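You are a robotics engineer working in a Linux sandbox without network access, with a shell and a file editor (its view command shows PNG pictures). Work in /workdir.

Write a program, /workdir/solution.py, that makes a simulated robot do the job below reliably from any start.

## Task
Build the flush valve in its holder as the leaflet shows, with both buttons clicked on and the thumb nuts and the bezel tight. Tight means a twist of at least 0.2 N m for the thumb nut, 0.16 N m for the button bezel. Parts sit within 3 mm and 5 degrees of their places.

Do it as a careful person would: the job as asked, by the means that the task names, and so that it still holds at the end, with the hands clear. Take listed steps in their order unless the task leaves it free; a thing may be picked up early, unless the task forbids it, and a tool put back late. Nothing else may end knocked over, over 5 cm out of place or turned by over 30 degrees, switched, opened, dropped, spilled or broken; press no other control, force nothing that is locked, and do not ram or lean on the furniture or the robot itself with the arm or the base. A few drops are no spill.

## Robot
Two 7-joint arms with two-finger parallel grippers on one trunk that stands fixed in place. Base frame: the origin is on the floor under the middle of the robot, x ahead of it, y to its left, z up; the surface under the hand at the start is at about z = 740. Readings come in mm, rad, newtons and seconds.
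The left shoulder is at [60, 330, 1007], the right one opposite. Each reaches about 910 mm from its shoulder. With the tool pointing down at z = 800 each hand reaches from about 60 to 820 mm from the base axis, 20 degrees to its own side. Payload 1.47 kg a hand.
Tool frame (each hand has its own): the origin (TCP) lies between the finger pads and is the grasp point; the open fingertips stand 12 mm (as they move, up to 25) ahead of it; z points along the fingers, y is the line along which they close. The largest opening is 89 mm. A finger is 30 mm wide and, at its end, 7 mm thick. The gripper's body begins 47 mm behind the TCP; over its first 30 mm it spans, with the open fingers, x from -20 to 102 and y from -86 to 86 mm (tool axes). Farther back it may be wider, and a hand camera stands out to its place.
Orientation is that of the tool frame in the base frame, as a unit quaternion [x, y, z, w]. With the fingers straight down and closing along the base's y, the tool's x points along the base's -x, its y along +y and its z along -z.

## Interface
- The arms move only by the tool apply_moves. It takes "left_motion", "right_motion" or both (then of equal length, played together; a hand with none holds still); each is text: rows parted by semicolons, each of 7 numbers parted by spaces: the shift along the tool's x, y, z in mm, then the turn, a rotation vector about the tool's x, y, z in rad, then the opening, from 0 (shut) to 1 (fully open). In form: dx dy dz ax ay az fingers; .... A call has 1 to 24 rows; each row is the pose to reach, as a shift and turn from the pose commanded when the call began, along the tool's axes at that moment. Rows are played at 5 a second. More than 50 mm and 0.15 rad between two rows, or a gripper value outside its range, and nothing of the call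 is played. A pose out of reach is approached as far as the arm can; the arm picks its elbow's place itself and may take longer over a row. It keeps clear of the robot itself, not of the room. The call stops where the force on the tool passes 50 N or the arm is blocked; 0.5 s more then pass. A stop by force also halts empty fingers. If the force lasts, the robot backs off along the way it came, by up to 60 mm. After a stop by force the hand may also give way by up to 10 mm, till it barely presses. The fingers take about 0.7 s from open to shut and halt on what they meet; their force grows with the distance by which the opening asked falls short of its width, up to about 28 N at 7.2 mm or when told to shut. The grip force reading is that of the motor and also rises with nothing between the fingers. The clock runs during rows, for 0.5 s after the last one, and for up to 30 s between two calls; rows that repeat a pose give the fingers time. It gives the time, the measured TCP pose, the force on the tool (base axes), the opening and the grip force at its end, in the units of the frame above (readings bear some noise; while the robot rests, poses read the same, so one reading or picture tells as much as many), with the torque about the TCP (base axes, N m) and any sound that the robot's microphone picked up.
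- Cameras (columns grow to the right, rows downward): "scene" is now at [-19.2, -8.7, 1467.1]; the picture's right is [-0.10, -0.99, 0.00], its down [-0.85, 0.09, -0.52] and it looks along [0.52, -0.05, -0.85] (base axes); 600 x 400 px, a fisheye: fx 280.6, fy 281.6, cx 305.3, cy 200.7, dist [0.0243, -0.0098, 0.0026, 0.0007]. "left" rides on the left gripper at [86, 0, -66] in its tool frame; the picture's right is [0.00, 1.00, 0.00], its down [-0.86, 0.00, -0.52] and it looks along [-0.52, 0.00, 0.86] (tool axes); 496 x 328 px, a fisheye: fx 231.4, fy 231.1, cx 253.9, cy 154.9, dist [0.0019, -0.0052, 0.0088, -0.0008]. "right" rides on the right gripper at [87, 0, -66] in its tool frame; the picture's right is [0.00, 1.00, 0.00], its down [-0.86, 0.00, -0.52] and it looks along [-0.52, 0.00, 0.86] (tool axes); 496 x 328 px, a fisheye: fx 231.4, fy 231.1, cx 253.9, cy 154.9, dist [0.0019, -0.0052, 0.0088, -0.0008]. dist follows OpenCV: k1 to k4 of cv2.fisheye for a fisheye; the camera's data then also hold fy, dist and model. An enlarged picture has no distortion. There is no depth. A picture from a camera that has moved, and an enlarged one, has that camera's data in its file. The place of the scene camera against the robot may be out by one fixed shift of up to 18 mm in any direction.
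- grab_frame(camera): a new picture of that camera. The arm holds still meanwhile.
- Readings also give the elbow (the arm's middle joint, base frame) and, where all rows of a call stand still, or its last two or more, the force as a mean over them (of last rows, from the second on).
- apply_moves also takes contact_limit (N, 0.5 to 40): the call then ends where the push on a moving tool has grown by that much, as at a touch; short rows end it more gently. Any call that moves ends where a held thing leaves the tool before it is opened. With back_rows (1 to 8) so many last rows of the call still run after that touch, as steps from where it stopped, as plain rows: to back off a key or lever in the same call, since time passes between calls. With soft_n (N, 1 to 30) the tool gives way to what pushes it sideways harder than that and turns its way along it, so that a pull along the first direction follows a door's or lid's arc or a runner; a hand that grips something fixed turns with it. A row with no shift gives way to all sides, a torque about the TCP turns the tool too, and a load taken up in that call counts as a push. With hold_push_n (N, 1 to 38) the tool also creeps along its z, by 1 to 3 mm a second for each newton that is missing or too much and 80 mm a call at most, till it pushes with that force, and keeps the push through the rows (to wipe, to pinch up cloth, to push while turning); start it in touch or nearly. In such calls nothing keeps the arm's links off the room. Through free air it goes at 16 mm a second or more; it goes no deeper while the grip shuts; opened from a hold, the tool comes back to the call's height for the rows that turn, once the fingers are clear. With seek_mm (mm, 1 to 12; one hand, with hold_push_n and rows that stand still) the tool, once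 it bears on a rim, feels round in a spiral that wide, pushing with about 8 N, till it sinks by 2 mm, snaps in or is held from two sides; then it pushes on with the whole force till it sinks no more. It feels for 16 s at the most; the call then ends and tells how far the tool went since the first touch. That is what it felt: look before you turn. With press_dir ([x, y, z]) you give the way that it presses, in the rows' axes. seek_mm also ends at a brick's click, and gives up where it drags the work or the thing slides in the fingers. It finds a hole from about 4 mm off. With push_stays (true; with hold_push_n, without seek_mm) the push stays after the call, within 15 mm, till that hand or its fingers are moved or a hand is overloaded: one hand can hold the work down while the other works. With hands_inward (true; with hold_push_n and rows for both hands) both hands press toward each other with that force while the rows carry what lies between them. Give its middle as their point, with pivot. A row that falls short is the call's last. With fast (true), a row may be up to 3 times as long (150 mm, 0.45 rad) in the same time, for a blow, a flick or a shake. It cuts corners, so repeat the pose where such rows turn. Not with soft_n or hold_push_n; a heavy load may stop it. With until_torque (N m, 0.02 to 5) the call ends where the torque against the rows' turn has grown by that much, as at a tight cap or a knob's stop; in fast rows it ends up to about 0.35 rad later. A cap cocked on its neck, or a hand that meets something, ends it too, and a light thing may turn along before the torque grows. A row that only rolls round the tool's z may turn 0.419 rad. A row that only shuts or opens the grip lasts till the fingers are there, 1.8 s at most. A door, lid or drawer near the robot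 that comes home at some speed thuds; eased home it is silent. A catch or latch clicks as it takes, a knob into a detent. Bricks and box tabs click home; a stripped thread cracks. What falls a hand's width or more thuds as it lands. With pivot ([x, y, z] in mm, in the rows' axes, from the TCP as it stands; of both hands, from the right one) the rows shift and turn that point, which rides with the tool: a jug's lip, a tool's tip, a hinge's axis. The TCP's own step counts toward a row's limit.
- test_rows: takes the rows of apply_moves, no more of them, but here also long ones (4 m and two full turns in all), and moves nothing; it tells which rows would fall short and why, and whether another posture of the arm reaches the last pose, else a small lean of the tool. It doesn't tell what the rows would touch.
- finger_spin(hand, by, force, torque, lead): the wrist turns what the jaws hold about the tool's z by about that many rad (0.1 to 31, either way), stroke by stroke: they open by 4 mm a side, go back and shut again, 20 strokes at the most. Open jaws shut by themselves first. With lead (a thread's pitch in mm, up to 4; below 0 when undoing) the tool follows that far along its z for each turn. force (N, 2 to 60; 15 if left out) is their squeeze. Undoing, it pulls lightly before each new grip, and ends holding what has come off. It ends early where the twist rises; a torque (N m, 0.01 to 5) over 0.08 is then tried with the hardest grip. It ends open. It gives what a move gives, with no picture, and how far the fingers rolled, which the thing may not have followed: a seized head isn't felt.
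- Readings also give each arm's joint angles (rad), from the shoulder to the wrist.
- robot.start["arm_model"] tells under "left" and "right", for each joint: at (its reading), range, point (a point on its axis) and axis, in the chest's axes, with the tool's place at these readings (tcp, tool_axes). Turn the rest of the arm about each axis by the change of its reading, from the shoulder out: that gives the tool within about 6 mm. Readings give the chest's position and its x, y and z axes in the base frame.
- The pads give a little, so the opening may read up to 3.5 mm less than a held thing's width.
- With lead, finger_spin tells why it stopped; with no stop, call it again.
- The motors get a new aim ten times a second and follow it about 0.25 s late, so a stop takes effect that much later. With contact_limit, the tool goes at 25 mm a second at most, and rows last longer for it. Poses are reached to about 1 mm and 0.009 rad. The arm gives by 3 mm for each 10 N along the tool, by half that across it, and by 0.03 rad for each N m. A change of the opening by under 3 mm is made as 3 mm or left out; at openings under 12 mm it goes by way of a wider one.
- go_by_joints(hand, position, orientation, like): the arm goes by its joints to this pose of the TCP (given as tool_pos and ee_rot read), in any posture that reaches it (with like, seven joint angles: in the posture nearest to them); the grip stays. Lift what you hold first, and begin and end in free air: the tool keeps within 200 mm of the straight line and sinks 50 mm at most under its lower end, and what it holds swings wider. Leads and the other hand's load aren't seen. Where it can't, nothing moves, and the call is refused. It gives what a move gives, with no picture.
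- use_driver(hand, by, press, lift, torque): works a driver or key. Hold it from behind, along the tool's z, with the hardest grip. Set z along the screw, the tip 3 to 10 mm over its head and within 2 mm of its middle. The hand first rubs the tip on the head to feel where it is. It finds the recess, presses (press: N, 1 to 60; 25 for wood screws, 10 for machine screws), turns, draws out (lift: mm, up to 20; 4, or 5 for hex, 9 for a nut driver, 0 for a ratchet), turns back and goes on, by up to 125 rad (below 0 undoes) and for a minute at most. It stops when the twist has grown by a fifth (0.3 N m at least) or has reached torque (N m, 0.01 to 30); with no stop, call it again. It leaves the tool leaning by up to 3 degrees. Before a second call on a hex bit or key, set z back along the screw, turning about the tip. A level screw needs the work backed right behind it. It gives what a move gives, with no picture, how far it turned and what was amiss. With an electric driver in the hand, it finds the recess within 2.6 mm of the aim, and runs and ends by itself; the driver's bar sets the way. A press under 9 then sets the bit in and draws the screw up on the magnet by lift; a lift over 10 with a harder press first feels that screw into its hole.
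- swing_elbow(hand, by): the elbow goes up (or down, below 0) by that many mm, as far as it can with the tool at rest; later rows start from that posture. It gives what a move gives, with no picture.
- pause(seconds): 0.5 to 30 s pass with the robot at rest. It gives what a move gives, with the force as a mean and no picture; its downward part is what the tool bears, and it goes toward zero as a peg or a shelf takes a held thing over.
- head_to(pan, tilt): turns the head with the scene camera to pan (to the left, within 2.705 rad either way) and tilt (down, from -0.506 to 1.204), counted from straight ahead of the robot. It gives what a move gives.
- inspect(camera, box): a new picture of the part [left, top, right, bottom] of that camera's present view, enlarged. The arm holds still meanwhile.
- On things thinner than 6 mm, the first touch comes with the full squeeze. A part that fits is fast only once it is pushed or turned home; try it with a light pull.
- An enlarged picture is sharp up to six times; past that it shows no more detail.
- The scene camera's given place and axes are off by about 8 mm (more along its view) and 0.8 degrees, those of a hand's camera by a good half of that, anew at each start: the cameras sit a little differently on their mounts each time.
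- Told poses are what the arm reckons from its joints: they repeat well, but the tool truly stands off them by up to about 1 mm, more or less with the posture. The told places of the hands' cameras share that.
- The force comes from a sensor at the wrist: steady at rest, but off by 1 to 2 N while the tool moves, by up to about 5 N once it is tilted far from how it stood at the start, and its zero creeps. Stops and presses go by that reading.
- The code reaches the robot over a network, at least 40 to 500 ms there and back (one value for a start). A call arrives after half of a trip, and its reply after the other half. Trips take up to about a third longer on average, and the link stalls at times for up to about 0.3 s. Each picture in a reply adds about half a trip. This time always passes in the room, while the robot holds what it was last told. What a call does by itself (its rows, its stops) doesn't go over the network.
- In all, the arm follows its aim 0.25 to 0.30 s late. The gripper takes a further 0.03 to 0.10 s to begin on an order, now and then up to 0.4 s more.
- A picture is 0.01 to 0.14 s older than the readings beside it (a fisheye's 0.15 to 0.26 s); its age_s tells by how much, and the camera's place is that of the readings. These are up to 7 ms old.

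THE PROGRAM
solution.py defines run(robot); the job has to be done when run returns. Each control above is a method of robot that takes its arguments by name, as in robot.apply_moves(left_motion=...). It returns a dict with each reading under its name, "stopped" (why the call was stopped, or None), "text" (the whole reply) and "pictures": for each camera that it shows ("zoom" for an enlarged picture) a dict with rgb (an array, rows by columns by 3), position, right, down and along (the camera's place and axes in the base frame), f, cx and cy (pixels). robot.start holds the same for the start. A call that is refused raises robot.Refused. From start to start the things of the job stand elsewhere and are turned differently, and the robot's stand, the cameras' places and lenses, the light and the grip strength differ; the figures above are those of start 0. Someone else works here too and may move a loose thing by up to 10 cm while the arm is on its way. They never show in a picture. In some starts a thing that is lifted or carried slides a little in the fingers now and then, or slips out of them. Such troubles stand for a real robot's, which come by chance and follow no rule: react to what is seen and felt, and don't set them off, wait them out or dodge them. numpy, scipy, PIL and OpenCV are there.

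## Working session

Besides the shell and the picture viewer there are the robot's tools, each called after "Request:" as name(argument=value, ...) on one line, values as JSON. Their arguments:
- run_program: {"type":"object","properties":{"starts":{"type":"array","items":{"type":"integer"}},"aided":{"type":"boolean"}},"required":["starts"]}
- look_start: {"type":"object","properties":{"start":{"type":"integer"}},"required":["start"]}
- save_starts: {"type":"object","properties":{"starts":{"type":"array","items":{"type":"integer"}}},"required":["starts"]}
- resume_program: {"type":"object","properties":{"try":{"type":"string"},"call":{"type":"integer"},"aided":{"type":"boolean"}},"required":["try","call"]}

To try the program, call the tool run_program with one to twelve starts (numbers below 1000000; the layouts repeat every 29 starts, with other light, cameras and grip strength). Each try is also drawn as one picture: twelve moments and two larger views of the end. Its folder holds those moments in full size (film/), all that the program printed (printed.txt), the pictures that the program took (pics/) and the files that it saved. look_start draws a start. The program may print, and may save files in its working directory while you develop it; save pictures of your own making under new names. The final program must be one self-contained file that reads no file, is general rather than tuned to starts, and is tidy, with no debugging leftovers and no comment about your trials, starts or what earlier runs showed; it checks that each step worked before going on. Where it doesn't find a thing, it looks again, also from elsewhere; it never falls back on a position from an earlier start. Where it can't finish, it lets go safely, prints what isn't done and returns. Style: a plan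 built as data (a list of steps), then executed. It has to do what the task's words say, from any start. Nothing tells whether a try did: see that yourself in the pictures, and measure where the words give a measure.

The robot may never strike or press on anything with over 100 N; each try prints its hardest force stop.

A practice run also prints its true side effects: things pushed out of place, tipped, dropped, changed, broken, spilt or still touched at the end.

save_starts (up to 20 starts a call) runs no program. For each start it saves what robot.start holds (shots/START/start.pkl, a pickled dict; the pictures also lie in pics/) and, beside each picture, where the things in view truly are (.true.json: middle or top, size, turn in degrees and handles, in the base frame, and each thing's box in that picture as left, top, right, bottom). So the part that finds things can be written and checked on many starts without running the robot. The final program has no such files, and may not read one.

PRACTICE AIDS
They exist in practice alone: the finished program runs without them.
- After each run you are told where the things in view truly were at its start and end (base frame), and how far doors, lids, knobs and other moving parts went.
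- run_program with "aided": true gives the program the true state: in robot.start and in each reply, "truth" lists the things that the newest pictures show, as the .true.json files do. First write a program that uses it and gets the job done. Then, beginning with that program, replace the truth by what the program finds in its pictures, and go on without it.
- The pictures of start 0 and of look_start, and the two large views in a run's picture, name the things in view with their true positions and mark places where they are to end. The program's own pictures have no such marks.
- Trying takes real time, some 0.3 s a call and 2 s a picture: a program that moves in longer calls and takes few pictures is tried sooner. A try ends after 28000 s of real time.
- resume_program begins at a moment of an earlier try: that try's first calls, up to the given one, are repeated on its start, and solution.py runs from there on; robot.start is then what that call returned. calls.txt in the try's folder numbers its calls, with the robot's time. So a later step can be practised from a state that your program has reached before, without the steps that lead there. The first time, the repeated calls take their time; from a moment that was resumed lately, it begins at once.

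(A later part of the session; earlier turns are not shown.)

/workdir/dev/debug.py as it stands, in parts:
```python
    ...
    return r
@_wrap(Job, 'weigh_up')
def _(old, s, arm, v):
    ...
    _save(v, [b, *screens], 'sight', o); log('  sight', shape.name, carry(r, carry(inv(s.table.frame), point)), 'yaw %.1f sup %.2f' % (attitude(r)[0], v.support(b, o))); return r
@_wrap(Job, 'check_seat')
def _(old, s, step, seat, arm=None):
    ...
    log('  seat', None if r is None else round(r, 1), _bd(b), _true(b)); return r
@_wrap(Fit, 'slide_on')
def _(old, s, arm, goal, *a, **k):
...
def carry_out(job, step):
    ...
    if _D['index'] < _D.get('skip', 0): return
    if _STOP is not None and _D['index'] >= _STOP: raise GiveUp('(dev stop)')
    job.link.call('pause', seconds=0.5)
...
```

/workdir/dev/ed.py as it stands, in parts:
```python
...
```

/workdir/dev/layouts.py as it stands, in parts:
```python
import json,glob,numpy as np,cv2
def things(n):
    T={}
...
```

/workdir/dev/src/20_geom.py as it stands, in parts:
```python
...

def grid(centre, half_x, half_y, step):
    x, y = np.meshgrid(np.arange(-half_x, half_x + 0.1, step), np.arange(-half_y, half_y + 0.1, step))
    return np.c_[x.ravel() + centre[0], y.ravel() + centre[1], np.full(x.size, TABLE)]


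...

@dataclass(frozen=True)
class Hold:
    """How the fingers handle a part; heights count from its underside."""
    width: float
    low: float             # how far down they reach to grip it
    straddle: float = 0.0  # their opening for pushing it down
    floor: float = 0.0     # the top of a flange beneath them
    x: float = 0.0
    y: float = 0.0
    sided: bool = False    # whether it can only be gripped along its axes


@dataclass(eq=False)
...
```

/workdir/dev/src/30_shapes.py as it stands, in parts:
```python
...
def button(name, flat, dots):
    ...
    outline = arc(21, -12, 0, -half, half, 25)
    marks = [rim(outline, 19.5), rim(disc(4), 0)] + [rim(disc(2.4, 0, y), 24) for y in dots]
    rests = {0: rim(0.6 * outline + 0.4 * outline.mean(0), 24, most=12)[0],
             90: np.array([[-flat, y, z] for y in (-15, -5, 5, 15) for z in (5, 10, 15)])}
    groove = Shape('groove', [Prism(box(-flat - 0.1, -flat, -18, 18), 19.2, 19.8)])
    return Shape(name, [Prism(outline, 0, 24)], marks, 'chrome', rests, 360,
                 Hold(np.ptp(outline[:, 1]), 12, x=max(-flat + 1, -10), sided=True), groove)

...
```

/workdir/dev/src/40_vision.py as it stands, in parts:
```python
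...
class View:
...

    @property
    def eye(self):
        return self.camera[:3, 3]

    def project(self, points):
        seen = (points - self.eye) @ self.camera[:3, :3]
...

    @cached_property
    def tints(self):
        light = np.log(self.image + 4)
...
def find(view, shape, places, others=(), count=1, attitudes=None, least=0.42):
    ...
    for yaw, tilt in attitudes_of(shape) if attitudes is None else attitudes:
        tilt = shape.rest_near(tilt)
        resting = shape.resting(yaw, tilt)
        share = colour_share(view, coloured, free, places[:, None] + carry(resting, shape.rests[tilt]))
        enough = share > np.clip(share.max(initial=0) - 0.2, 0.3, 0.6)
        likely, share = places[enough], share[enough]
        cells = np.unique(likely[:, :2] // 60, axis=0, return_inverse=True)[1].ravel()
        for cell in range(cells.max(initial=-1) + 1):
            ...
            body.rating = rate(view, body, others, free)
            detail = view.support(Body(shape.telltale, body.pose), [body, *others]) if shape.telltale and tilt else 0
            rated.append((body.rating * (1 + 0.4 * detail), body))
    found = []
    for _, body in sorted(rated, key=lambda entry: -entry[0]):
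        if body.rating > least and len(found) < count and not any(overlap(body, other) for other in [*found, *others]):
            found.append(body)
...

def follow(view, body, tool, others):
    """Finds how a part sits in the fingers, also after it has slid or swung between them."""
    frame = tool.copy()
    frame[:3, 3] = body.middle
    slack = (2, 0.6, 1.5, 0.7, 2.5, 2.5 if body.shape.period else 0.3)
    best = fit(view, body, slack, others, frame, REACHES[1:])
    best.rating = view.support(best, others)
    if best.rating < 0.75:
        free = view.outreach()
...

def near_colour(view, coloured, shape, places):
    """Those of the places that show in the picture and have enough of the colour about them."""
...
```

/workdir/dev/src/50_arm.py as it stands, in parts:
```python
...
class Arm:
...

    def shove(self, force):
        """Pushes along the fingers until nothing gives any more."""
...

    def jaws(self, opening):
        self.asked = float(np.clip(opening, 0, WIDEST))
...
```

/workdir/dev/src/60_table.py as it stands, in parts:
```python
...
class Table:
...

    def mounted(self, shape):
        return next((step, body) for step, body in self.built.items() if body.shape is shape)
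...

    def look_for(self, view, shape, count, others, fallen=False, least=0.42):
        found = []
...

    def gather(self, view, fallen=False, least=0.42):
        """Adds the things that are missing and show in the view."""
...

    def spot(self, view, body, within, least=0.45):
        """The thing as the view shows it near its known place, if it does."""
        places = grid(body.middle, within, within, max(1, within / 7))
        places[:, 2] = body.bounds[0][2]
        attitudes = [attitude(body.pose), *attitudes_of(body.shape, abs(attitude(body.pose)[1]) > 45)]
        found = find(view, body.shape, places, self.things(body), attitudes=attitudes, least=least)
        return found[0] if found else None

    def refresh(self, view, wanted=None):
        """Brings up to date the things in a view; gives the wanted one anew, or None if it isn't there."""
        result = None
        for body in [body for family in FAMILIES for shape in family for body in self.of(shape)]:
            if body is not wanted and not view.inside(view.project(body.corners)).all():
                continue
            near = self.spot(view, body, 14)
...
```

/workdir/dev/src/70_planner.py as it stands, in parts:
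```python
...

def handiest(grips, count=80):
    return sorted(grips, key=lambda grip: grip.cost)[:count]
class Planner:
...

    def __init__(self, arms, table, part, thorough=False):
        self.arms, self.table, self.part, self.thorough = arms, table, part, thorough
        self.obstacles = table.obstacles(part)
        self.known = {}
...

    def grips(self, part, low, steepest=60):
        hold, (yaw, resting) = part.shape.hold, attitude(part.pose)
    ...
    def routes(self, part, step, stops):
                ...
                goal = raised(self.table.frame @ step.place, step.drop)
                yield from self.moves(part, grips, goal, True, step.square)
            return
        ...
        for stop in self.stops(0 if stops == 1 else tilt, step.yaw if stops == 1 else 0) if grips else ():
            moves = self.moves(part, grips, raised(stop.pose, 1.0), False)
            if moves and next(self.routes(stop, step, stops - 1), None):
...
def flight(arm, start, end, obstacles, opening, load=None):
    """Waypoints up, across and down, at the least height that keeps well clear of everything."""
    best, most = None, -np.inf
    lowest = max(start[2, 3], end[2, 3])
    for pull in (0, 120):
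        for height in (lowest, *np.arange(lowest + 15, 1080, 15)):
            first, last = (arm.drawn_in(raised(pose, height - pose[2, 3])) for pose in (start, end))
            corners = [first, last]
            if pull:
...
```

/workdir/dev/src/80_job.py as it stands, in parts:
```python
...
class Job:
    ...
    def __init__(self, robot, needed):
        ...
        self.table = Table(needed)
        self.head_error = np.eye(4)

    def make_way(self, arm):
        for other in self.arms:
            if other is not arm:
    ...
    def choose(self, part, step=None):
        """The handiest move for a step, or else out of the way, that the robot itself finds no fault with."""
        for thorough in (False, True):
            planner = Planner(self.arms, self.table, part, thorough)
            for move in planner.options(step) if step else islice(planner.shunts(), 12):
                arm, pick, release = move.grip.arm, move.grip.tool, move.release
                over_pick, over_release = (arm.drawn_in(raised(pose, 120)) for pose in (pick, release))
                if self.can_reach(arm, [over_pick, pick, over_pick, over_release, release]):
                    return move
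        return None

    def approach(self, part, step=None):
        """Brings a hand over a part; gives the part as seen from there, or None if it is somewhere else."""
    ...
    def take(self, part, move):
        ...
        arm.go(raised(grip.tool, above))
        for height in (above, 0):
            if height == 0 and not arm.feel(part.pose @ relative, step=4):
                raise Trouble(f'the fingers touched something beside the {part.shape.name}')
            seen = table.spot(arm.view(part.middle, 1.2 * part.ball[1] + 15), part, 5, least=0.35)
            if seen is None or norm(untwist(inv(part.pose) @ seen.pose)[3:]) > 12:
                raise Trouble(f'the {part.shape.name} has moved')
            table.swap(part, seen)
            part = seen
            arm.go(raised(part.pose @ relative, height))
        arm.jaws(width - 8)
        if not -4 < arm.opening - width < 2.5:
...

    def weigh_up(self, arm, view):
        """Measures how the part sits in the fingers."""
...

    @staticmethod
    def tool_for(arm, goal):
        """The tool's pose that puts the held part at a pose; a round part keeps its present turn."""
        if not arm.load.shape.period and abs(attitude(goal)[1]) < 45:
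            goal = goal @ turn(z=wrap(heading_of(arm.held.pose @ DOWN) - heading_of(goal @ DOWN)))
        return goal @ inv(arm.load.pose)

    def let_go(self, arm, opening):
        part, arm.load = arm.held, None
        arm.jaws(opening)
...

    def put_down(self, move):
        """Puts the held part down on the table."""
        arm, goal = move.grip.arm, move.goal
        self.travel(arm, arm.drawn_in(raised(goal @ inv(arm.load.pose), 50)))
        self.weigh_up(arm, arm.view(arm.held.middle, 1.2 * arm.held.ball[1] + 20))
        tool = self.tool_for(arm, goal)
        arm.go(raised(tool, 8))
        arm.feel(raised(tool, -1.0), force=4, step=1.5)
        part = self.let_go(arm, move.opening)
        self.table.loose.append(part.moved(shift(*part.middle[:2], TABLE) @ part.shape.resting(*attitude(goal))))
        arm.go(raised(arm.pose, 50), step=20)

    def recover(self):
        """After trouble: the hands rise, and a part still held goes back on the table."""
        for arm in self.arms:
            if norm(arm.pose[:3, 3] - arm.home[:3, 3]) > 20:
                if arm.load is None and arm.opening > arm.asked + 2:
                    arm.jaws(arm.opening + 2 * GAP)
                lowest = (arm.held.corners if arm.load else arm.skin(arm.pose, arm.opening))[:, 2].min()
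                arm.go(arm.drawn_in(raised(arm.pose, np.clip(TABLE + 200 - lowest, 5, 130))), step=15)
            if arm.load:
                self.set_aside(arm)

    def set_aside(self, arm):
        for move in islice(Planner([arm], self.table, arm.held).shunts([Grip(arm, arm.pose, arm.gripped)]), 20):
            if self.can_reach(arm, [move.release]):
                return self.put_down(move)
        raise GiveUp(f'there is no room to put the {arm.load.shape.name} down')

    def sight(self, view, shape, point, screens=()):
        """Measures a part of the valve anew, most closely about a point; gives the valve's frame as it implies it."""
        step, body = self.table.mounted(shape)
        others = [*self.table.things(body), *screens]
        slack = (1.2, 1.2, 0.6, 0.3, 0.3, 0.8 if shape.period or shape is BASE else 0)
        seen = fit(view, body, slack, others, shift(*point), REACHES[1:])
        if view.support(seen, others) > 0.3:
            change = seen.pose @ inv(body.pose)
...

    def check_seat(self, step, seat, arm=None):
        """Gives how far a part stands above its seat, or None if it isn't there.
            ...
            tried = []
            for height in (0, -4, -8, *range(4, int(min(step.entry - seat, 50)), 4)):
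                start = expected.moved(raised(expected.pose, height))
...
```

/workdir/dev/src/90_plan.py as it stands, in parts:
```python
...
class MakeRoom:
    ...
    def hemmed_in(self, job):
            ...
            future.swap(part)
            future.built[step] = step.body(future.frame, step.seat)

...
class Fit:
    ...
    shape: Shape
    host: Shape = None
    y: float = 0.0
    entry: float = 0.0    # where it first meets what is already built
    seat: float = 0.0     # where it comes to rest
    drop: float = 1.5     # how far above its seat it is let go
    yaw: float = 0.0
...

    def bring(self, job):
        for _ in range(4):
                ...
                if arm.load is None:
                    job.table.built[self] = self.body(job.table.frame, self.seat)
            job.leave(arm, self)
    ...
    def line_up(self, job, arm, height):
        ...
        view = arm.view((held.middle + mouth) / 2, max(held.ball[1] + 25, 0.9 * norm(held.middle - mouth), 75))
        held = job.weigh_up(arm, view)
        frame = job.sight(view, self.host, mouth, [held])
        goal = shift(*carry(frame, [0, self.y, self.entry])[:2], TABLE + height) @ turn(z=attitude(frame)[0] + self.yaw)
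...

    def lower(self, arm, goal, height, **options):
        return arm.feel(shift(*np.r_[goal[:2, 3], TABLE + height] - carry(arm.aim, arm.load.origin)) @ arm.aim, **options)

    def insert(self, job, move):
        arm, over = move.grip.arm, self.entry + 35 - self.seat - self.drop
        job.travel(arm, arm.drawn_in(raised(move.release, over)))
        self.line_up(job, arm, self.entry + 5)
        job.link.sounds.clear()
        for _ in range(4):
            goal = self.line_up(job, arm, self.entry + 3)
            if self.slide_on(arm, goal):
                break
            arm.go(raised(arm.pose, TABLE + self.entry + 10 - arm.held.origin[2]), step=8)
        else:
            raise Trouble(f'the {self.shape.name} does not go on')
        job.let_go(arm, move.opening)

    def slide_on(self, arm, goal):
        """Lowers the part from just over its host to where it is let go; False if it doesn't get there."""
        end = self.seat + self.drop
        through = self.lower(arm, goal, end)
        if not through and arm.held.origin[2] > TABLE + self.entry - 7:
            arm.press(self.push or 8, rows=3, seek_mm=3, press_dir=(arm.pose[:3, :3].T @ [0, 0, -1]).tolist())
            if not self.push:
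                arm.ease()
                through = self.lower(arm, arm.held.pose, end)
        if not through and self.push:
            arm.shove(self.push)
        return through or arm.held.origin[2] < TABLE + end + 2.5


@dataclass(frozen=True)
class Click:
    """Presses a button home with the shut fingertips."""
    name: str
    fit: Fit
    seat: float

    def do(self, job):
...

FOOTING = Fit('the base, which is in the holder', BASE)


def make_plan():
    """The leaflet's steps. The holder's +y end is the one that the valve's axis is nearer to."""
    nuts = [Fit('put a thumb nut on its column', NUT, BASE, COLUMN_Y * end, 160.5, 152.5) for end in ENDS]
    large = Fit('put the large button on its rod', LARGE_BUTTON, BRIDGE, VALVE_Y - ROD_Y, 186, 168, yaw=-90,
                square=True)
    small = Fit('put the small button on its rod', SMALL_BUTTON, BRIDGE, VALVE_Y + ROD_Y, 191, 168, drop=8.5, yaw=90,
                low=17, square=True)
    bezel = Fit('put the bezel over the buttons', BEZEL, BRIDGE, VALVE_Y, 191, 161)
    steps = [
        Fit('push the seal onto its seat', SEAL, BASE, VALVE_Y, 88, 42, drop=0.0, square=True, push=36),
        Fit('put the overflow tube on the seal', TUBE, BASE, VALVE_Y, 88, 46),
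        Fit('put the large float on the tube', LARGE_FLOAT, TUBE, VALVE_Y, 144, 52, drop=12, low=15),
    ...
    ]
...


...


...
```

```bash
cd /workdir; cp -r dev/src /tmp/src_030; python - <<'E'
exec(open('/workdir/dev/ed.py').read())
# ---- frame anchored on the holder
between(T,"    def mounted(self","    def things(",'''    @property
    def frame(self):
        return self.block.pose

''')
between(J,"    def sight(self","    def check_seat",'''    def sight(self, view, host, point, held):
        """The valve's frame as a part of it implies it, measured most closely about a point."""
        table = self.table
        expected, others = host.body(table.frame, host.seat), [*table.things(table.built[host]), held]
        slack = (1.2, 1.2, 0.6, 0.3, 0.3, 0 if host.shape is TUBE else 0.6)
        tried = [fit(view, expected, slack, others, shift(*point), REACHES[first:]) for first in (1, 0)]
        seen = max(tried, key=lambda body: view.support(body, others))
        return seen.pose @ inv(host.place) if view.support(seen, others) > 0.5 else table.frame

''')
sub(P,"frame = job.sight(view, self.host, mouth, [held])","frame = job.sight(view, self.host, mouth, held)")
sub(P,"    host: Shape = None\n","    host: 'Fit' = None    # the step that put in place what it goes onto\n")
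sub(P,"    seat: float = 0.0     # where it comes to rest\n","    guided: float = 0.0   # below this, it can only slide on to its seat\n    seat: float = 0.0     # where it comes to rest\n")
between(P,"    def lower(self","@dataclass(frozen=True)\nclass Click",'''    def insert(self, job, move):
        arm = move.grip.arm
        job.travel(arm, arm.drawn_in(raised(move.release, move.rise + 25)))
        self.line_up(job, arm, self.entry + 5)
        job.link.sounds.clear()
        for _ in range(4):
            if self.slide_on(arm, self.line_up(job, arm, self.entry + 3)):
                break
            arm.go(raised(arm.pose, TABLE + self.entry + 8 - arm.held.origin[2]), step=8)
        else:
            raise Trouble(f'the {self.shape.name} does not go on')
        job.let_go(arm, move.opening)

    def slide_on(self, arm, goal):
        """Lowers the part from just over its host; True if it gets far enough to be let go."""
        def lower(over):
            end = np.r_[over[:2], TABLE + self.seat + self.drop]
            return arm.feel(shift(*end - carry(arm.aim, arm.load.origin)) @ arm.aim, force=5, step=2)

        def is_guided():
            return arm.held.origin[2] < TABLE + self.guided

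        through = lower(goal[:3, 3])
        for _ in range(2):
            if not through and not is_guided():
                arm.seek(self.push or 8)
                if not self.push:
                    arm.ease()
                    through = lower(arm.held.origin)
        if not through and self.push:
            arm.shove(self.push)
        return through or is_guided()


''')
sub(A,'''    def shove(self, force):''','''    def seek(self, force):
        """Feels round for the way down."""
        self.press(force, rows=3, seek_mm=3, press_dir=(-self.pose[2, :3]).tolist())

    def shove(self, force):''')
between(P,"def make_plan():","def carry_out",'''def make_plan():
    """The leaflet's steps. The holder's +y end is the one that the valve's axis is nearer to."""
    tube = Fit('put the overflow tube on the seal', TUBE, FOOTING, VALVE_Y, 88, 53, 46)
    bridge = Fit('put the bridge on the columns', BRIDGE, FOOTING, 0, 160.5, 141, 136)
    nuts = [Fit('put a thumb nut on its column', NUT, bridge, COLUMN_Y * end, 160.5, 156.5, 152.5) for end in ENDS]
    large = Fit('put the large button on its rod', LARGE_BUTTON, bridge, VALVE_Y - ROD_Y, 186, 180, 168,
                yaw=-90, square=True)
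    small = Fit('put the small button on its rod', SMALL_BUTTON, bridge, VALVE_Y + ROD_Y, 191, 180, 168,
                drop=8.5, yaw=90, low=17, square=True)
    bezel = Fit('put the bezel over the buttons', BEZEL, bridge, VALVE_Y, 191, 165, 161)
    steps = [
        Fit('push the seal onto its seat', SEAL, FOOTING, VALVE_Y, 88, 82, 42, drop=0.0, square=True, push=36),
        tube,
        Fit('put the large float on the tube', LARGE_FLOAT, tube, VALVE_Y, 144, 139.5, 52, drop=12, low=15),
        Fit('put the first collar on the tube', COLLAR, tube, VALVE_Y, 144, 139.5, 78),
        Fit('put the small float on the tube', SMALL_FLOAT, tube, VALVE_Y, 144, 139.5, 93),
        Fit('put the second collar on the tube', COLLAR, tube, VALVE_Y, 144, 139.5, 115),
        *(Fit('put a spacer on its column', SPACER, FOOTING, COLUMN_Y * end, 160.5, 100, 36) for end in ENDS),
        bridge,
        *(step for nut in nuts for step in (nut, Tighten('tighten the thumb nut', nut, 145, 1.25, 0.3))),
        *(Fit('put a push rod into the bridge', ROD, bridge, VALVE_Y + ROD_Y * end, 167, 160, 148) for end in ENDS),
        large, Click('click the large button on', large, 167),
        small, Click('click the small button on', small, 167),
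        bezel, Tighten('tighten the bezel', bezel, 155, 2.0, 0.25),
    ]
    fits = tuple(step for step in steps if isinstance(step, Fit))
    return [Survey('find the holder and the parts'), MakeRoom('make room about the holder', fits), *steps]


''')
between(P,"def carry_out",None,'''def carry_out(job, step):
    job.setbacks.clear()
    for attempt in range(8):
        try:
            if attempt:
                job.recover()
            return step.do(job)
        except Trouble as trouble:
            print(f'{step.name}: {trouble}')
    raise GiveUp(f'too much went wrong in trying to {step.name}')


def run(robot):
    plan = make_plan()
    job = Job(robot, Counter([RACK] + [step.shape for step in plan if isinstance(step, Fit)]))
    for steps in (plan, [StandBack('let go and take the hands clear')]):
        try:
            while steps:
                carry_out(job, steps[0])
                print('done:', steps.pop(0).name)
        except GiveUp as reason:
            print(f'stopped: {reason}')
            print('not done:', '; '.join(step.name for step in steps))
''')
sub(P,"FOOTING = Fit(",'''@dataclass(frozen=True)
class StandBack:
    name: str

    def do(self, job):
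        job.recover()
        for arm in job.arms:
            job.park(arm)


FOOTING = Fit(''')
# ---- planner: reach at the entry, skewed grips, setbacks, rack as the rods' stop, slanting flights
between(PL,"@dataclass\nclass Move","def handiest",'''@dataclass
class Move:
    grip: Grip
    release: np.ndarray  # the tool's pose at which the part is let go
    goal: np.ndarray     # the part's pose then
    opening: float
    cost: float
    rise: float          # how far above that pose the straight way down begins
    final: bool


''')
sub(PL,'''    def __init__(self, arms, table, part, thorough=False):
        self.arms, self.table, self.part, self.thorough = arms, table, part, thorough
''','''    def __init__(self, arms, table, part, thorough=False, setbacks=()):
        self.arms, self.table, self.part, self.thorough = arms, table, part, thorough
        self.setbacks = setbacks  # the arms and tilts with which this step has already failed
''')
between(PL,"    def grips(self","    @cached_property\n    def spots",'''    def pinches(self, part, height):
        """The headings in which the fingers can close on a part; for each, the point between them, and the width."""
        hold, (yaw, tilt) = part.shape.hold, attitude(part.pose)
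        if not hold.sided:
            for turned in range(0, 360, 15 if abs(tilt) < 45 else 180):
                yield yaw + turned, carry(part.pose, [0, hold.y, height]), hold.width, 0
            return
        skews = (0, 90, -10, 10, -20, 20) if self.thorough and abs(tilt) < 45 else (0, 90)
        for skew, turned in product(skews, (0, 180)):
            middle, closing = carry(part.pose, [hold.x, 0, height]), turn(z=yaw + skew)[:3, 1]
            extent = (part.corners - middle) @ closing
            yield yaw + skew + turned, middle + (extent.max() + extent.min()) / 2 * closing, np.ptp(extent), skew

    def grips(self, part, low, steepest=60):
        inset = (part.shape.height - low) / 2
        floor = TABLE + 2 + (part.shape.hold.floor if abs(attitude(part.pose)[1]) < 45 else 0)
        tilts, slides = (0, 15, 30, 45, 60, -20), (0,)
        if self.thorough and part is self.part:
            tilts, slides = range(-30, 61, 5), (0, -8, 8)
        tilts = [tilt for tilt in tilts if abs(tilt) <= steepest]
        for (heading, middle, width, skew), tilt, slide in product(self.pinches(part, low + inset), tilts, slides):
            tool = tool_pose(middle, heading, tilt) @ shift(tilt / 15 + slide, 0, inset - tip_of(width))
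            tool = raised(tool, max(0, floor - fingertips(tool, width)))
            if part.clearance(carry(tool, WRIST.skin[WRIST.skin[:, 2] > -90])) < 3:
                continue
            for arm in self.arms:
                rated = self.awkwardness(arm, tool, width)
                if rated:
                    yield Grip(arm, tool, width, rated[1], rated[0] + 2 * bool(skew) + (tilt < 0) + bool(slide))

    def moves(self, part, grips, goal, step=None):
        """The ways to bring a part to a pose with one of the grips, the handiest first."""
        stands = abs(attitude(goal)[1]) < 45
        goals = [goal @ turn(z=yaw) for yaw in (range(0, 360, 15) if stands and not part.shape.period else (0,))]
        rise = step.entry + 10 - step.seat - step.drop if step else 25
        moves = []
        for grip in grips:
            arm, relative = grip.arm, inv(part.pose) @ grip.tool
            tilt = tilt_of(goal @ relative)
            if abs((goal @ relative)[2, 1]) > 0.1 or step and step.square and abs(tilt) > 5:
                continue
            doubt = 3 * sum(arm is failed and abs(tilt - failed_tilt) < 8 for failed, failed_tilt in self.setbacks)
            for pose in goals:
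                release = pose @ relative
                rated = arm.spare(raised(release, rise)) > SPARE and self.awkwardness(arm, release, grip.width)
                if rated:
                    cost = grip.cost + rated[0] + doubt + abs(arm.winding(release) - arm.winding(grip.tool)) / 200
                    moves.append(Move(grip, release, pose, rated[1], cost, rise, bool(step)))
        return sorted(moves, key=lambda move: move.cost)

''')
sub(PL,'''        tilt = shape.rest_near(tilt)
        for by in''','''        tilt = shape.rest_near(tilt)
        if shape is ROD and not tilt:
            yield from (Body(ROD, shift(*slot)) for slot in self.table.slots()
                        if all(norm(slot - rod.origin) > 10 for rod in self.table.of(ROD)))
            return
        for by in''')
sub(PL,"self.moves(part, grips, goal, True, step.square)","self.moves(part, grips, goal, step)")
sub(PL,"raised(stop.pose, 1.0), False)","raised(stop.pose, 1.0))",0)
between(PL,"    best, most = None, -np.inf","            corners = [first, last]",'''    best, most = None, -np.inf
    lowest = min(start[2, 3], end[2, 3])
    for pull in (0, 120):
        for height in (lowest, *np.arange(lowest + 15, 1080, 15)):
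            first, last = (arm.drawn_in(raised(pose, max(0, height - pose[2, 3]))) for pose in (start, end))
''')
# ---- table
between(T,"    def look_for(self","    def gather",'''    def slots(self):
        """Where the rods stand in their rack."""
        return [carry(rack.pose, [0, SLOT_Y * end, 4]) for rack in self.of(RACK) for end in ENDS]

    def look_for(self, view, shape, count, others, fallen=False, least=0.42):
        """Up to `count` things of a shape that the view shows besides the others, the surest first."""
        places = self.on_top(grid(self.CENTRE, self.HALF_X, self.HALF_Y, 4 if shape is BRIDGE else 3), 15)
        found = [] if shape is ROD else find(view, shape, places, others, count, least=least)
        for slot in self.slots() if shape is ROD else ():
            found += find(view, ROD, grid(slot, 2, 2, 1, slot[2]), others + found, 1, [(0, 0)], least - 0.1)
        if fallen and not shape.period:
            found += find(view, shape, places, others, count, attitudes_of(shape, True), 0.6)
        return sorted(found, key=lambda body: -body.rating)[:count]

''')
between(T,"    def spot(self","    def refresh",'''    def spot(self, view, body, within, least=0.45):
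        """The thing as the view shows it near its known place, if it does; it has more likely stayed as it was."""
        others, (yaw, tilt) = self.things(body), attitude(body.pose)
        turns = body.shape.period or abs(tilt) > 45
        stayed = fit(view, body, (3, 3, 0, 0, 0, 5 if turns else 0), others, reaches=REACHES[1:])
        stayed.rating = view.support(stayed, others)
        attitudes = [(yaw, tilt)] + (attitudes_of(body.shape, True) if turns else [])
        places = grid(body.middle, within, within, max(1, within / 7), body.bounds[0][2])
        found = find(view, body.shape, places, others, 1, attitudes, least)
        if stayed.rating > 0.6 and not (found and (alike(found[0], stayed) or found[0].rating > stayed.rating)):
            return stayed
        return found[0] if found else None

''')
sub(G,'''def grid(centre, half_x, half_y, step):''','''def grid(centre, half_x, half_y, step, z=TABLE):''')
sub(G,"np.full(x.size, TABLE)]","np.full(x.size, z)]")
E
```

```text
(no output)
```

```bash
cd /workdir; ls /tmp/*.pkl /tmp/t*.py | tr '\n' ' '; python - <<'E'
exec(open('/workdir/dev/ed.py').read())
between(T,"    def spot(self","    def refresh",'''    def spot(self, view, body, within, least=0.45):
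        """The thing as the view shows it near its known place, if it does; it has more likely stayed as it was."""
        others, (yaw, tilt) = self.things(body), attitude(body.pose)
        turns = body.shape.period or abs(tilt) > 45
        attitudes = [(yaw, tilt)] + (attitudes_of(body.shape, True) if turns else [])
        places = grid(body.middle, within, within, max(1, within / 7), body.bounds[0][2])
        found = find(view, body.shape, places, others, 1, attitudes, least)
        stayed = fit(view, body, (3, 3, 0, 0, 0, 5 if turns else 0), others)
        stayed.rating = view.support(stayed, others)
        if stayed.rating > least + 0.15:
            found.append(stayed)
        return max(found, key=lambda seen: merit(view, seen, others) * (1 + 0.12 * alike(seen, body)), default=None)

''')
sub(V,'''            detail = view.support(Body(shape.telltale, body.pose), [body, *others]) if shape.telltale and tilt else 0
            rated.append((body.rating * (1 + 0.4 * detail), body))
    found = []
    for _, body in sorted(rated, key=lambda entry: -entry[0]):
''','''            rated.append(body)
    found = []
    for body in sorted(rated, key=lambda body: -merit(view, body, others)):
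''')
sub(V,'''def follow(view''','''def merit(view, body, others):
    """Its rating, raised where the details show that tell which way round it is."""
    telltale = body.shape.telltale
    return body.rating * (1 + 0.4 * view.support(Body(telltale, body.pose), [body, *others]) if telltale else 1)


def follow(view''')
sub(V,'''    frame = tool.copy()
    frame[:3, 3] = body.middle
    slack =''','''    frame = tool @ shift(z=18)
    slack =''')
sub(V,"if best.rating < 0.75:","if best.rating < 0.85:")
sub(S,'''    marks = [rim(outline, 19.5), rim(disc(4), 0)] + [rim(disc(2.4, 0, y), 24) for y in dots]
''','''    dots = [rim(disc(2.4, 0, y), 24) for y in dots]
''')
sub(S,'''    groove = Shape('groove', [Prism(box(-flat - 0.1, -flat, -18, 18), 19.2, 19.8)])
    return Shape(name, [Prism(outline, 0, 24)], marks, 'chrome', rests, 360,
                 Hold(np.ptp(outline[:, 1]), 12, x=max(-flat + 1, -10), sided=True), groove)''','''    telltale = Shape('groove and dots', [Prism(box(-flat - 0.1, -flat, -18, 18), 19.2, 19.8)], dots)
    return Shape(name, [Prism(outline, 0, 24)], [rim(outline, 19.5), rim(disc(4), 0), *dots], 'chrome', rests, 360,
                 Hold(np.ptp(outline[:, 1]), 12, x=max(-flat + 1, -10), sided=True), telltale)''')
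# ---- job
sub(J,'''        self.head_error = np.eye(4)

    def make_way''','''        self.head_error = np.eye(4)
        self.setbacks = []

    def make_way''')
between(J,"        for thorough in (False, True):","    def approach",'''        for thorough in (False, True):
            planner = Planner(self.arms, self.table, part, thorough, self.setbacks)
            for move in planner.options(step) if step else islice(planner.shunts(), 12):
                arm, pick, release = move.grip.arm, move.grip.tool, move.release
                over_pick, over_release = (arm.drawn_in(raised(pose, 140)) for pose in (pick, release))
                if self.can_reach(arm, [over_pick, pick, over_pick, over_release, raised(release, move.rise), release]):
                    return move
        return None

''')
between(J,"        for height in (above, 0):","        arm.jaws(width - 8)",'''        for height in (above, 0):
            if height == 0 and not arm.feel(part.pose @ relative, step=4):
                raise Trouble(f'the fingers touched something beside the {part.shape.name}')
            seen = table.spot(arm.view(part.middle, 1.2 * part.ball[1] + 15), part, 5, least=0.35)
            table.swap(part, seen or part)
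            if seen is None or norm(untwist(inv(part.pose) @ seen.pose)[3:]) > 12:
                raise Trouble(f'the {part.shape.name} has moved')
            part = seen
            arm.go(raised(part.pose @ relative, height))
''')
between(J,"    def put_down(self","    def sight",'''    def put_down(self, move):
        """Puts the held part down on the table."""
        arm, goal = move.grip.arm, move.goal
        self.travel(arm, arm.drawn_in(raised(goal @ inv(arm.load.pose), 70)))
        self.weigh_up(arm, arm.view(arm.held.middle, 1.2 * arm.held.ball[1] + 20))
        tool = self.tool_for(arm, goal)
        if arm.feel(raised(tool, move.rise), step=5):
            arm.feel(raised(tool, -1.0), force=4, step=1.5)
        part = self.let_go(arm, move.opening)
        resting = part.shape.resting(*attitude(goal))
        self.table.loose.append(part.moved(shift(*part.middle[:2], part.moved(goal).bounds[0][2] - 1) @ resting))
        arm.go(raised(arm.pose, 50), step=20)

    def recover(self):
        """After trouble: the hands rise, and a part still held goes back on the table."""
        for arm in self.arms:
            if arm.load is None and arm.opening > arm.asked + 2:
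                arm.jaws(arm.opening + 2 * GAP)
            lowest = (arm.held.corners if arm.load else arm.skin(arm.pose, arm.opening))[:, 2].min()
            if lowest < TABLE + 195:
                arm.play(arm.way([arm.drawn_in(raised(arm.pose, min(TABLE + 200 - lowest, 130)))], 15))
            if arm.load:
                self.setbacks.append((arm, tilt_of(arm.pose)))
                self.set_aside(arm)

    def set_aside(self, arm):
        for move in islice(Planner([arm], self.table, arm.held).shunts([Grip(arm, arm.pose, arm.gripped)]), 20):
            if self.can_reach(arm, [move.release]):
                return self.put_down(move)
        spot = min(self.table.free_spots(None), key=lambda spot: norm(spot - arm.shoulder))
        self.travel(arm, tool_pose(spot + [0, 0, 150], arm.bearing(spot)))
        arm.feel(raised(arm.pose, -125))
        self.let_go(arm, arm.opening + 2 * GAP)
        arm.go(raised(arm.pose, 100), step=20)

''')
between(J,"    def weigh_up(self","    @staticmethod\n    def tool_for",'''    @staticmethod
    def weigh_up(arm, view):
        """Measures how the part sits in the fingers; False if it isn't seen there."""
        held = follow(view, arm.held, arm.pose, ())
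        if held.rating > 0.4:
            arm.load = held.moved(inv(arm.pose) @ held.pose)
        return held.rating > 0.4

''')
sub(P,'''        held = job.weigh_up(arm, view)
        frame = job.sight(view, self.host, mouth, held)''','''        if not job.weigh_up(arm, view):
            raise Trouble(f'the {self.shape.name} does not sit in the fingers as it should')
        frame = job.sight(view, self.host, mouth, arm.held)''')
sub(J,"*range(4, int(min(step.entry - seat, 50)), 4)):","*range(4, int(step.entry - seat) + 3, 4)):")
# ---- debug wrappers
between(D,"@_wrap(Job, 'weigh_up')","@_wrap(Job, 'check_seat')",'''_weigh_up = Job.weigh_up
def _w(arm, v):
    before = arm.held; ok = _weigh_up(arm, v); r = arm.held; r.rating = v.support(r); _save(v, [r], 'held')
    d = np.r_[arm.pose[:3, :3].T @ (r.middle - before.middle), arm.pose[:3, :3].T @ untwist(r.pose @ inv(before.pose))[3:]]
    log('  held', _bd(r), 'd', d, _true(r)); return ok
Job.weigh_up = staticmethod(_w)
@_wrap(Job, 'sight')
def _(old, s, v, host, point, held):
    r = old(s, v, host, point, held); b = Body(host.shape, r @ host.place); o = [*s.table.things(s.table.built[host]), held]
    _save(v, [b, held], 'sight', o); log('  sight', host.shape.name, carry(r, carry(inv(s.table.frame), point)) - point, 'yaw %.1f sup %.2f' % (attitude(r)[0], v.support(b, o))); return r
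''')
sub(D,"    if _STOP is not None and _D['index'] >= _STOP: raise","    if _STOP is not None and _D['index'] == _STOP: raise")
E
cat > /tmp/c1.py <<'E'
exec(open('/workdir/dev/st.py').read())
plan=make_plan()
class FakeArm:
    def __init__(s,v): s.v=v
    def view(s,*a): return s.v
def best(t,v,step,seat):
    expected=step.body(t.frame,seat); others=t.things(t.built.get(step)); tried=[]
    for h in (0,-4,-8,*range(4,int(step.entry-seat)+3,4)):
        b=fit(v,expected.moved(raised(expected.pose,h)),(0.8,0.8,2,.5,.5,3 if step.shape.period else 0),others,reaches=REACHES[1:])
        tried.append((rate(v,b,others)-.06*bool(h),b))
    r,b=max(tried,key=lambda e:e[0]); return r,b.origin[2]-expected.origin[2]
from collections import defaultdict
Pz=defaultdict(list); Ab=defaultdict(list)
for run,n,l in cases('seat'):
    if 'None' in l: continue
    v,t,D=load_view(run,n); i=D['state']['index']; st=plan[i]
    t.built={k:(k.body(t.frame,b.origin[2]-TABLE)) for k,b in t.built.items()}
    f=getattr(st,'fit',st); z=float(re.search(r'\[(.*?)\]',l).group(1).split()[2])-TABLE
    seat=st.seat if abs(z-st.seat)<abs(z-f.seat) else f.seat
    Pz[i,seat].append(best(t,v,f,seat))
    nx=plan[i+1] if i+1<len(plan) else None
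    if isinstance(nx,Fit) and seat==st.seat:
        t.built[f]=f.body(t.frame,seat)
        if v.inside(v.project(nx.body(t.frame,nx.seat).corners)).mean()>.7: Ab[i+1].append(best(t,v,nx,nx.seat))
for k in sorted(Pz): print(k,getattr(plan[k[0]],'fit',plan[k[0]]).shape.name,' '.join('%.2f/%.1f'%x for x in Pz[k]),'   ABSENT',' '.join('%.2f/%.0f'%x for x in Ab.get(k[0],[])))
E
python /tmp/c1.py
```

```text
/tmp/cal.pkl /tmp/survey1.pkl /tmp/survey10.pkl /tmp/survey12.pkl /tmp/survey13.pkl /tmp/survey16.pkl /tmp/survey17.pkl /tmp/survey18.pkl /tmp/survey2.pkl /tmp/survey3.pkl /tmp/survey5.pkl /tmp/survey7.pkl /tmp/survey9.pkl /tmp/t1.py /tmp/t2.py /tmp/t3.py /tmp/t4.py /tmp/t5.py /tmp/t6.py /tmp/t7.py /tmp/t8.py (2, 42) valve seal 0.95/-0.0 0.95/0.2 0.96/-0.5 0.97/-0.1 0.96/0.1 0.95/-0.7    ABSENT 
(3, 46) overflow tube 0.89/0.2 0.85/0.2 0.88/-0.0 0.94/-0.0 0.89/0.1 0.95/0.1    ABSENT 0.20/46 0.19/5 0.20/5 0.17/4 0.19/4 0.17/4
(4, 52) large float 0.97/2.3 0.91/1.6 0.95/1.6 0.94/1.2 0.88/1.8 0.93/1.0    ABSENT 0.14/-2 0.16/-19 0.14/-8 0.12/-4 0.15/-8 0.18/-6
(5, 78) float collar 0.92/1.5 0.68/-12.0 0.83/1.6 0.94/1.4 0.88/0.3    ABSENT 0.14/-3 0.12/-1 0.10/0 0.15/-0 0.14/-3 0.13/-2
(6, 93) small float 0.88/0.8 0.83/0.4 0.82/0.9 0.83/0.4 0.92/0.4    ABSENT 0.11/3 0.13/-2 0.14/-3 0.12/0 0.12/1
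(7, 115) float collar 0.75/0.8 0.57/-6.9 0.88/1.4 0.88/0.1 0.81/0.7    ABSENT 0.17/-5 0.09/1 0.15/-2 0.14/1 0.12/-4
(8, 36) column spacer 0.86/-0.8 0.90/-2.0 0.90/-1.7 0.94/0.6 0.85/-0.9    ABSENT 0.31/4 0.18/54 0.27/20
(9, 36) column spacer 0.89/-1.8 0.93/-0.9 0.88/-1.8 0.89/-0.1    ABSENT 
(10, 136) valve bridge 0.89/0.1 0.90/-0.2 0.96/0.2 0.95/0.3    ABSENT 
(11, 152.5) thumb nut 1.00/1.3 0.98/0.7 0.98/0.9 0.98/1.9    ABSENT 0.06/-10 0.08/0 0.16/2 0.03/-0
(12, 145) thumb nut 0.98/1.1 1.00/0.7 0.94/-0.5 0.89/1.3    ABSENT 
(12, 152.5) thumb nut 0.96/0.7 0.96/1.0 0.92/0.3 0.97/2.2    ABSENT 
(13, 152.5) thumb nut 0.90/0.3 0.98/0.3 0.90/0.9 0.96/0.9    ABSENT 
(14, 145) thumb nut 0.91/0.7 0.94/0.9 0.98/2.2 0.94/1.4    ABSENT 
(14, 152.5) thumb nut 0.84/0.0 0.83/0.1 0.91/0.9 0.93/1.3    ABSENT 
(15, 148) push rod 0.91/1.0 0.86/0.5 0.95/1.4    ABSENT 
(16, 148) push rod 0.92/0.4 0.94/1.7    ABSENT 0.20/18 0.11/2 0.24/19
(17, 168) large flush button 1.00/-1.1    ABSENT 0.44/-1 0.35/-5
(18, 167) large flush button 0.97/-0.3    ABSENT 
(18, 168) large flush button 0.95/-0.3    ABSENT 
(19, 168) small flush button 0.95/0.0    ABSENT 0.55/-2
(20, 168) small flush button 1.00/1.0 1.00/0.6    ABSENT 
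(21, 161) button bezel 0.90/0.6    ABSENT 
(22, 155) button bezel 0.90/1.2    ABSENT 
(22, 161) button bezel 0.91/0.1    ABSENT 
```

```bash
cd /workdir; python - <<'E'
exec(open('/workdir/dev/ed.py').read())
between(J,"    def check_seat",None,'''    def check_seat(self, step, arm=None):
        """Gives how far a part stands above its seat, or None if it isn't there.

        The arm looks from where it is; if that doesn't show the part, a hand looks from elsewhere.
        """
        table = self.table
        expected, others = step.body(table.frame), table.things(table.built.get(step))
        radius = expected.ball[1] + 40
        for winding in (None, -60, 60)[arm is None:]:
            view = (arm.view(expected.middle, radius) if winding is None else
                    self.look_at(expected.middle, radius, expected.bounds[1][2] + 85, winding=winding))
            seen = find_on_guide(view, expected, others, (0, -step.sinks), step.entry - step.seat)
            if seen.rating > 0.62:
                table.built[step] = seen
                return seen.origin[2] - expected.origin[2]
        table.built.pop(step, None)
        return None

    def hover(self, step, tool_height, opening, headings):
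        """Brings the handiest hand upright over a part of the valve; gives the arm and its working pose."""
        part = self.table.built[step]
        options = [(arm, tool_pose((*part.middle[:2], TABLE + tool_height), heading))
                   for arm in self.arms for heading in headings]
        options = [(abs(arm.winding(tool)) / 30 - min(arm.spare(tool), 40) / 4 + apart(arm.pose, tool) / 200, arm, tool)
                   for arm, tool in options if arm.spare(tool) > 2 and abs(arm.winding(tool)) < 140
                   and clearance(arm.skin(tool, opening), self.table.obstacles(part)) > -1]
        for _, arm, tool in sorted(options, key=lambda option: option[0])[:6]:
            over = raised(tool, max(TABLE + step.entry, part.bounds[1][2]) + 15 - fingertips(tool, opening))
            if self.can_reach(arm, [over, tool]):
                self.travel(arm, over, opening)
                if self.check_seat(step, arm) is None:
                    raise Trouble(f'the {part.shape.name} is not where it was put')
                centring = shift(*(self.table.built[step].middle - part.middle)[:2])
                self.travel(arm, centring @ over, opening)
                return arm, centring @ tool
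        raise Trouble(f'no hand reaches the {part.shape.name} upright')

    @staticmethod
    def leave(arm, step):
        """Lifts the open fingers clear of a part of the valve."""
        clear = TABLE + max(step.seat + step.shape.height, step.entry) + 15
        arm.go(raised(arm.pose, max(clear - fingertips(arm.pose, arm.opening), 25)), step=15)

    def push_down(self, step, force):
        """Pushes a part of the valve down with the fingertips; gives how far above its seat they then feel it."""
        hold, top = step.shape.hold, step.seat + step.shape.height
        headings = attitude(self.table.frame)[0] + step.yaw + np.arange(0, 360, 30)
        arm, tool = self.hover(step, top + tip_of(hold.straddle), hold.straddle or 40,
                               headings[3::6] if hold.sided else headings)
        arm.jaws(hold.straddle)
        if not arm.feel(raised(tool, -step.sinks - 4), force=3):
            arm.shove(force)
        felt = fingertips(arm.pose, hold.straddle) - TABLE - top
        self.leave(arm, step)
        arm.jaws(hold.straddle or 40)
        return felt if self.check_seat(step, arm) is not None else None
''')
sub(J,"host.body(table.frame, host.seat)","host.body(table.frame)")
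sub(V,'''def near_colour(''','''def find_on_guide(view, expected, others, stops, highest):
    """Finds a part that can only stand higher or lower than expected, most likely by one of the `stops`."""
    aside = unit(np.cross(expected.origin - view.eye, [0, 0, 1]))
    slack = (0.8, 0.8, 2, 0.5, 0.5, 3 if expected.shape.period else 0)
    tried = []
    for height, offset in (*product(set(stops), (0, -2, 2)), *product(np.arange(min(stops) + 4, highest + 3, 4), [0])):
        body = fit(view, expected.moved(shift(*offset * aside[:2], height) @ expected.pose), slack, others,
                   reaches=REACHES[1:])
        body.rating = rate(view, body, others) - 0.06 * (height not in stops) - 0.01 * abs(offset)
        tried.append(body)
    return max(tried, key=lambda body: body.rating)


def near_colour(''')
sub(P,"    drop: float = 1.5 ","    sinks: float = 0.0    # how much further it goes when it is clicked or screwed home\n    drop: float = 1.5 ")
between(P,"    @property\n    def clear","    def bring",'''    def body(self, frame):
        return Body(self.shape, frame @ self.place)

    def do(self, job):
        excess = job.check_seat(self) if self in job.table.built else None
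        if excess is None:
            excess = job.check_seat(self, self.bring(job))
        if excess is not None and excess > SEATED:
            excess = job.push_down(self, self.push or 15)
        if excess is None or excess > SEATED:
            raise Trouble(f'the {self.shape.name} is not on its seat')

''')
sub(P,"self.body(job.table.frame, self.seat)","self.body(job.table.frame)")
sub(P,"step.body(future.frame, step.seat)","step.body(future.frame)")
between(P,"@dataclass(frozen=True)\nclass Click","@dataclass(frozen=True)\nclass StandBack",'''@dataclass(frozen=True)
class Click:
    """Presses a button home with the shut fingertips."""
    name: str
    fit: Fit

    def do(self, job):
        if self.fit not in job.table.built:
            self.fit.do(job)
        excess = job.push_down(self.fit, 38)
        if excess is None or excess > SEATED or 'snap' not in ' '.join(job.link.sounds):
            raise Trouble(f'the {self.fit.shape.name} has not clicked')


@dataclass(frozen=True)
class Tighten:
    """Screws a part down until it has twice stood the torque (N m)."""
    name: str
    fit: Fit
    lead: float
    torque: float

    def do(self, job):
        step, hold = self.fit, self.fit.shape.hold
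        if step not in job.table.built:
            step.do(job)
        height = step.seat - step.sinks + max(hold.low, 4) + tip_of(hold.width)
        arm, tool = job.hover(step, height, hold.width + 8, range(0, 360, 30))
        if not arm.feel(tool):
            raise Trouble(f'the fingers touched something beside the {step.shape.name}')
        firm = 0
        for _ in range(9):
            arm.go(shift(*tool[:3, 3] - arm.pose[:3, 3]) @ arm.pose)
            firm = firm + 1 if arm.spin(self.lead, self.torque) else 0
            if firm == 2:
                break
        job.leave(arm, step)
        excess = job.check_seat(step, arm)
        if firm == 2 and excess is not None and excess > SEATED - step.sinks:
            excess = job.push_down(step, 5)
        if firm < 2 or excess is None or excess > SEATED - step.sinks:
            raise Trouble(f'the {step.shape.name} is not tight on its seat')


''')
sub(A,'''    def jaws(self, opening):''','''    def spin(self, lead, torque):
        """Screws what is between the fingers down by up to two turns; True if it stood the torque."""
        reply = self.link.call('finger_spin', hand=self.side, by=12.6, lead=lead, torque=torque)
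        self.aim, self.asked = self.pose, self.opening
        return 'torque asked' in (reply['stopped'] or '')

    def jaws(self, opening):''')
sub(P,"160.5, 156.5, 152.5) for end in ENDS]","160.5, 156.5, 152.5, sinks=7.5)\n            for end in ENDS]")
sub(P,"                yaw=-90, square=True)","                sinks=1, yaw=-90, square=True)")
sub(P,"                drop=8.5, yaw=90","                sinks=1, drop=8.5, yaw=90")
sub(P,"191, 165, 161)","191, 165, 161, sinks=6)")
sub(P,"nut, 145, 1.25, 0.3)","nut, lead=1.25, torque=0.3)")
sub(P,"large, 167)","large)"); sub(P,"small, 167)","small)"); sub(P,"bezel, 155, 2.0, 0.25)","bezel, lead=2.0, torque=0.25)")
between(D,"@_wrap(Job, 'check_seat')","@_wrap(Fit, 'slide_on')",'''@_wrap(Job, 'check_seat')
def _(old, s, step, arm=None):
    r = old(s, step, arm); b = s.table.built.get(step) or step.body(s.table.frame); _save(_D['view'], [b], 'seat', s.table.things())
    log('  seat', None if r is None else round(r, 1), _bd(b), _true(b)); return r
@_wrap(Job, 'push_down')
def _(old, s, *a):
    r = old(s, *a); log('PRINT felt:', None if r is None else round(r, 1)); return r
''')
E
python - <<'E'
s=open('/tmp/c1.py').read()
i=s.index('def best'); j=s.index('from collections')
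s=s[:i]+'''def best(t,v,step,seat):
    e=step.body(t.frame); b=find_on_guide(v,e,t.things(t.built.get(step)),(0,-step.sinks),step.entry-step.seat); return b.rating,b.origin[2]-TABLE-seat
'''+s[j:]
s=s.replace("k.body(t.frame,b.origin[2]-TABLE)","b.moved(raised(t.frame@k.place,b.origin[2]-TABLE-k.seat))").replace("f.body(t.frame,seat)","Body(f.shape,raised(t.frame@f.place,seat-f.seat))").replace("nx.body(t.frame,nx.seat)","nx.body(t.frame)")
s=s.replace("seat=st.seat if abs(z-st.seat)<abs(z-f.seat) else f.seat","fin=f.seat-f.sinks*(st is not f); seat=fin if abs(z-fin)<abs(z-f.seat) else f.seat").replace("seat==st.seat","seat==fin")
open('/tmp/c1.py','w').write(s)
E
python /tmp/c1.py | cut -c1-150
```

```text
(2, 42) valve seal 0.95/-0.0 0.95/0.2 0.96/-0.5 0.97/-0.1 0.96/0.1 0.95/-0.7    ABSENT 
(3, 46) overflow tube 0.89/0.2 0.90/0.3 0.89/-0.2 0.94/-0.0 0.89/0.1 0.95/0.1    ABSENT 0.20/46 0.19/5 0.20/5 0.17/5 0.19/4 0.17/4
(4, 52) large float 0.97/2.3 0.93/1.8 0.95/1.6 0.94/1.2 0.88/1.8 0.93/1.0    ABSENT 0.14/-2 0.14/2 0.14/-8 0.12/-4 0.15/-8 0.18/-6
(5, 78) float collar 0.92/1.5 0.65/1.4 0.83/1.6 0.94/1.4 0.78/1.3    ABSENT 0.14/-6 0.12/-1 0.15/-4 0.15/-0 0.14/-3 0.15/-4
(6, 93) small float 0.88/0.8 0.83/0.4 0.82/0.9 0.86/1.1 0.92/0.4    ABSENT 0.13/-2 0.14/-2 0.14/-3 0.12/-4 0.12/-2
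(7, 115) float collar 0.76/-0.8 0.83/0.2 0.88/1.4 0.88/0.1 0.81/0.7    ABSENT 0.17/-5 0.11/-2 0.18/-3 0.18/-4 0.15/-4
(8, 36) column spacer 0.86/-0.8 0.90/-2.0 0.90/-1.7 0.94/0.6 0.87/0.7    ABSENT 0.31/4 0.19/1 0.27/20
(9, 36) column spacer 0.89/-1.8 0.93/-0.9 0.88/-1.8 0.89/-0.1    ABSENT 
(10, 136) valve bridge 0.89/0.1 0.90/-0.2 0.96/0.2 0.95/0.3    ABSENT 
(11, 152.5) thumb nut 1.00/1.3 0.98/0.7 0.98/0.9 0.98/1.9    ABSENT 0.09/-9 0.11/-7 0.16/2 0.09/-8
(12, 145.0) thumb nut 0.98/1.1 1.00/0.7 0.94/-0.5 0.96/3.1    ABSENT 
(12, 152.5) thumb nut 0.98/1.1 0.96/1.0 0.92/0.3 0.97/2.2    ABSENT 
(13, 152.5) thumb nut 0.90/0.3 0.98/0.7 0.93/1.1 0.96/0.9    ABSENT 
(14, 145.0) thumb nut 0.94/1.0 0.94/0.9 0.98/2.2 0.94/0.9    ABSENT 
(14, 152.5) thumb nut 0.85/0.2 0.85/0.2 0.92/1.2 0.93/1.3    ABSENT 
(15, 148) push rod 0.92/0.8 0.87/0.5 0.95/1.4    ABSENT 
(16, 148) push rod 0.92/0.4 0.94/1.7    ABSENT 0.20/18 0.11/2 0.24/19
(17, 168) large flush button 1.00/-1.1    ABSENT 0.44/-3 0.43/2
(18, 167) large flush button 0.99/-0.3    ABSENT 
(18, 168) large flush button 0.95/-0.3    ABSENT 
(19, 168) small flush button 0.95/0.0    ABSENT 0.54/2
(20, 168) small flush button 1.00/1.0 1.00/0.5    ABSENT 
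(21, 161) button bezel 0.90/0.6    ABSENT 
(22, 155) button bezel 0.90/1.2    ABSENT 
(22, 161) button bezel 0.93/-0.1    ABSENT 
```

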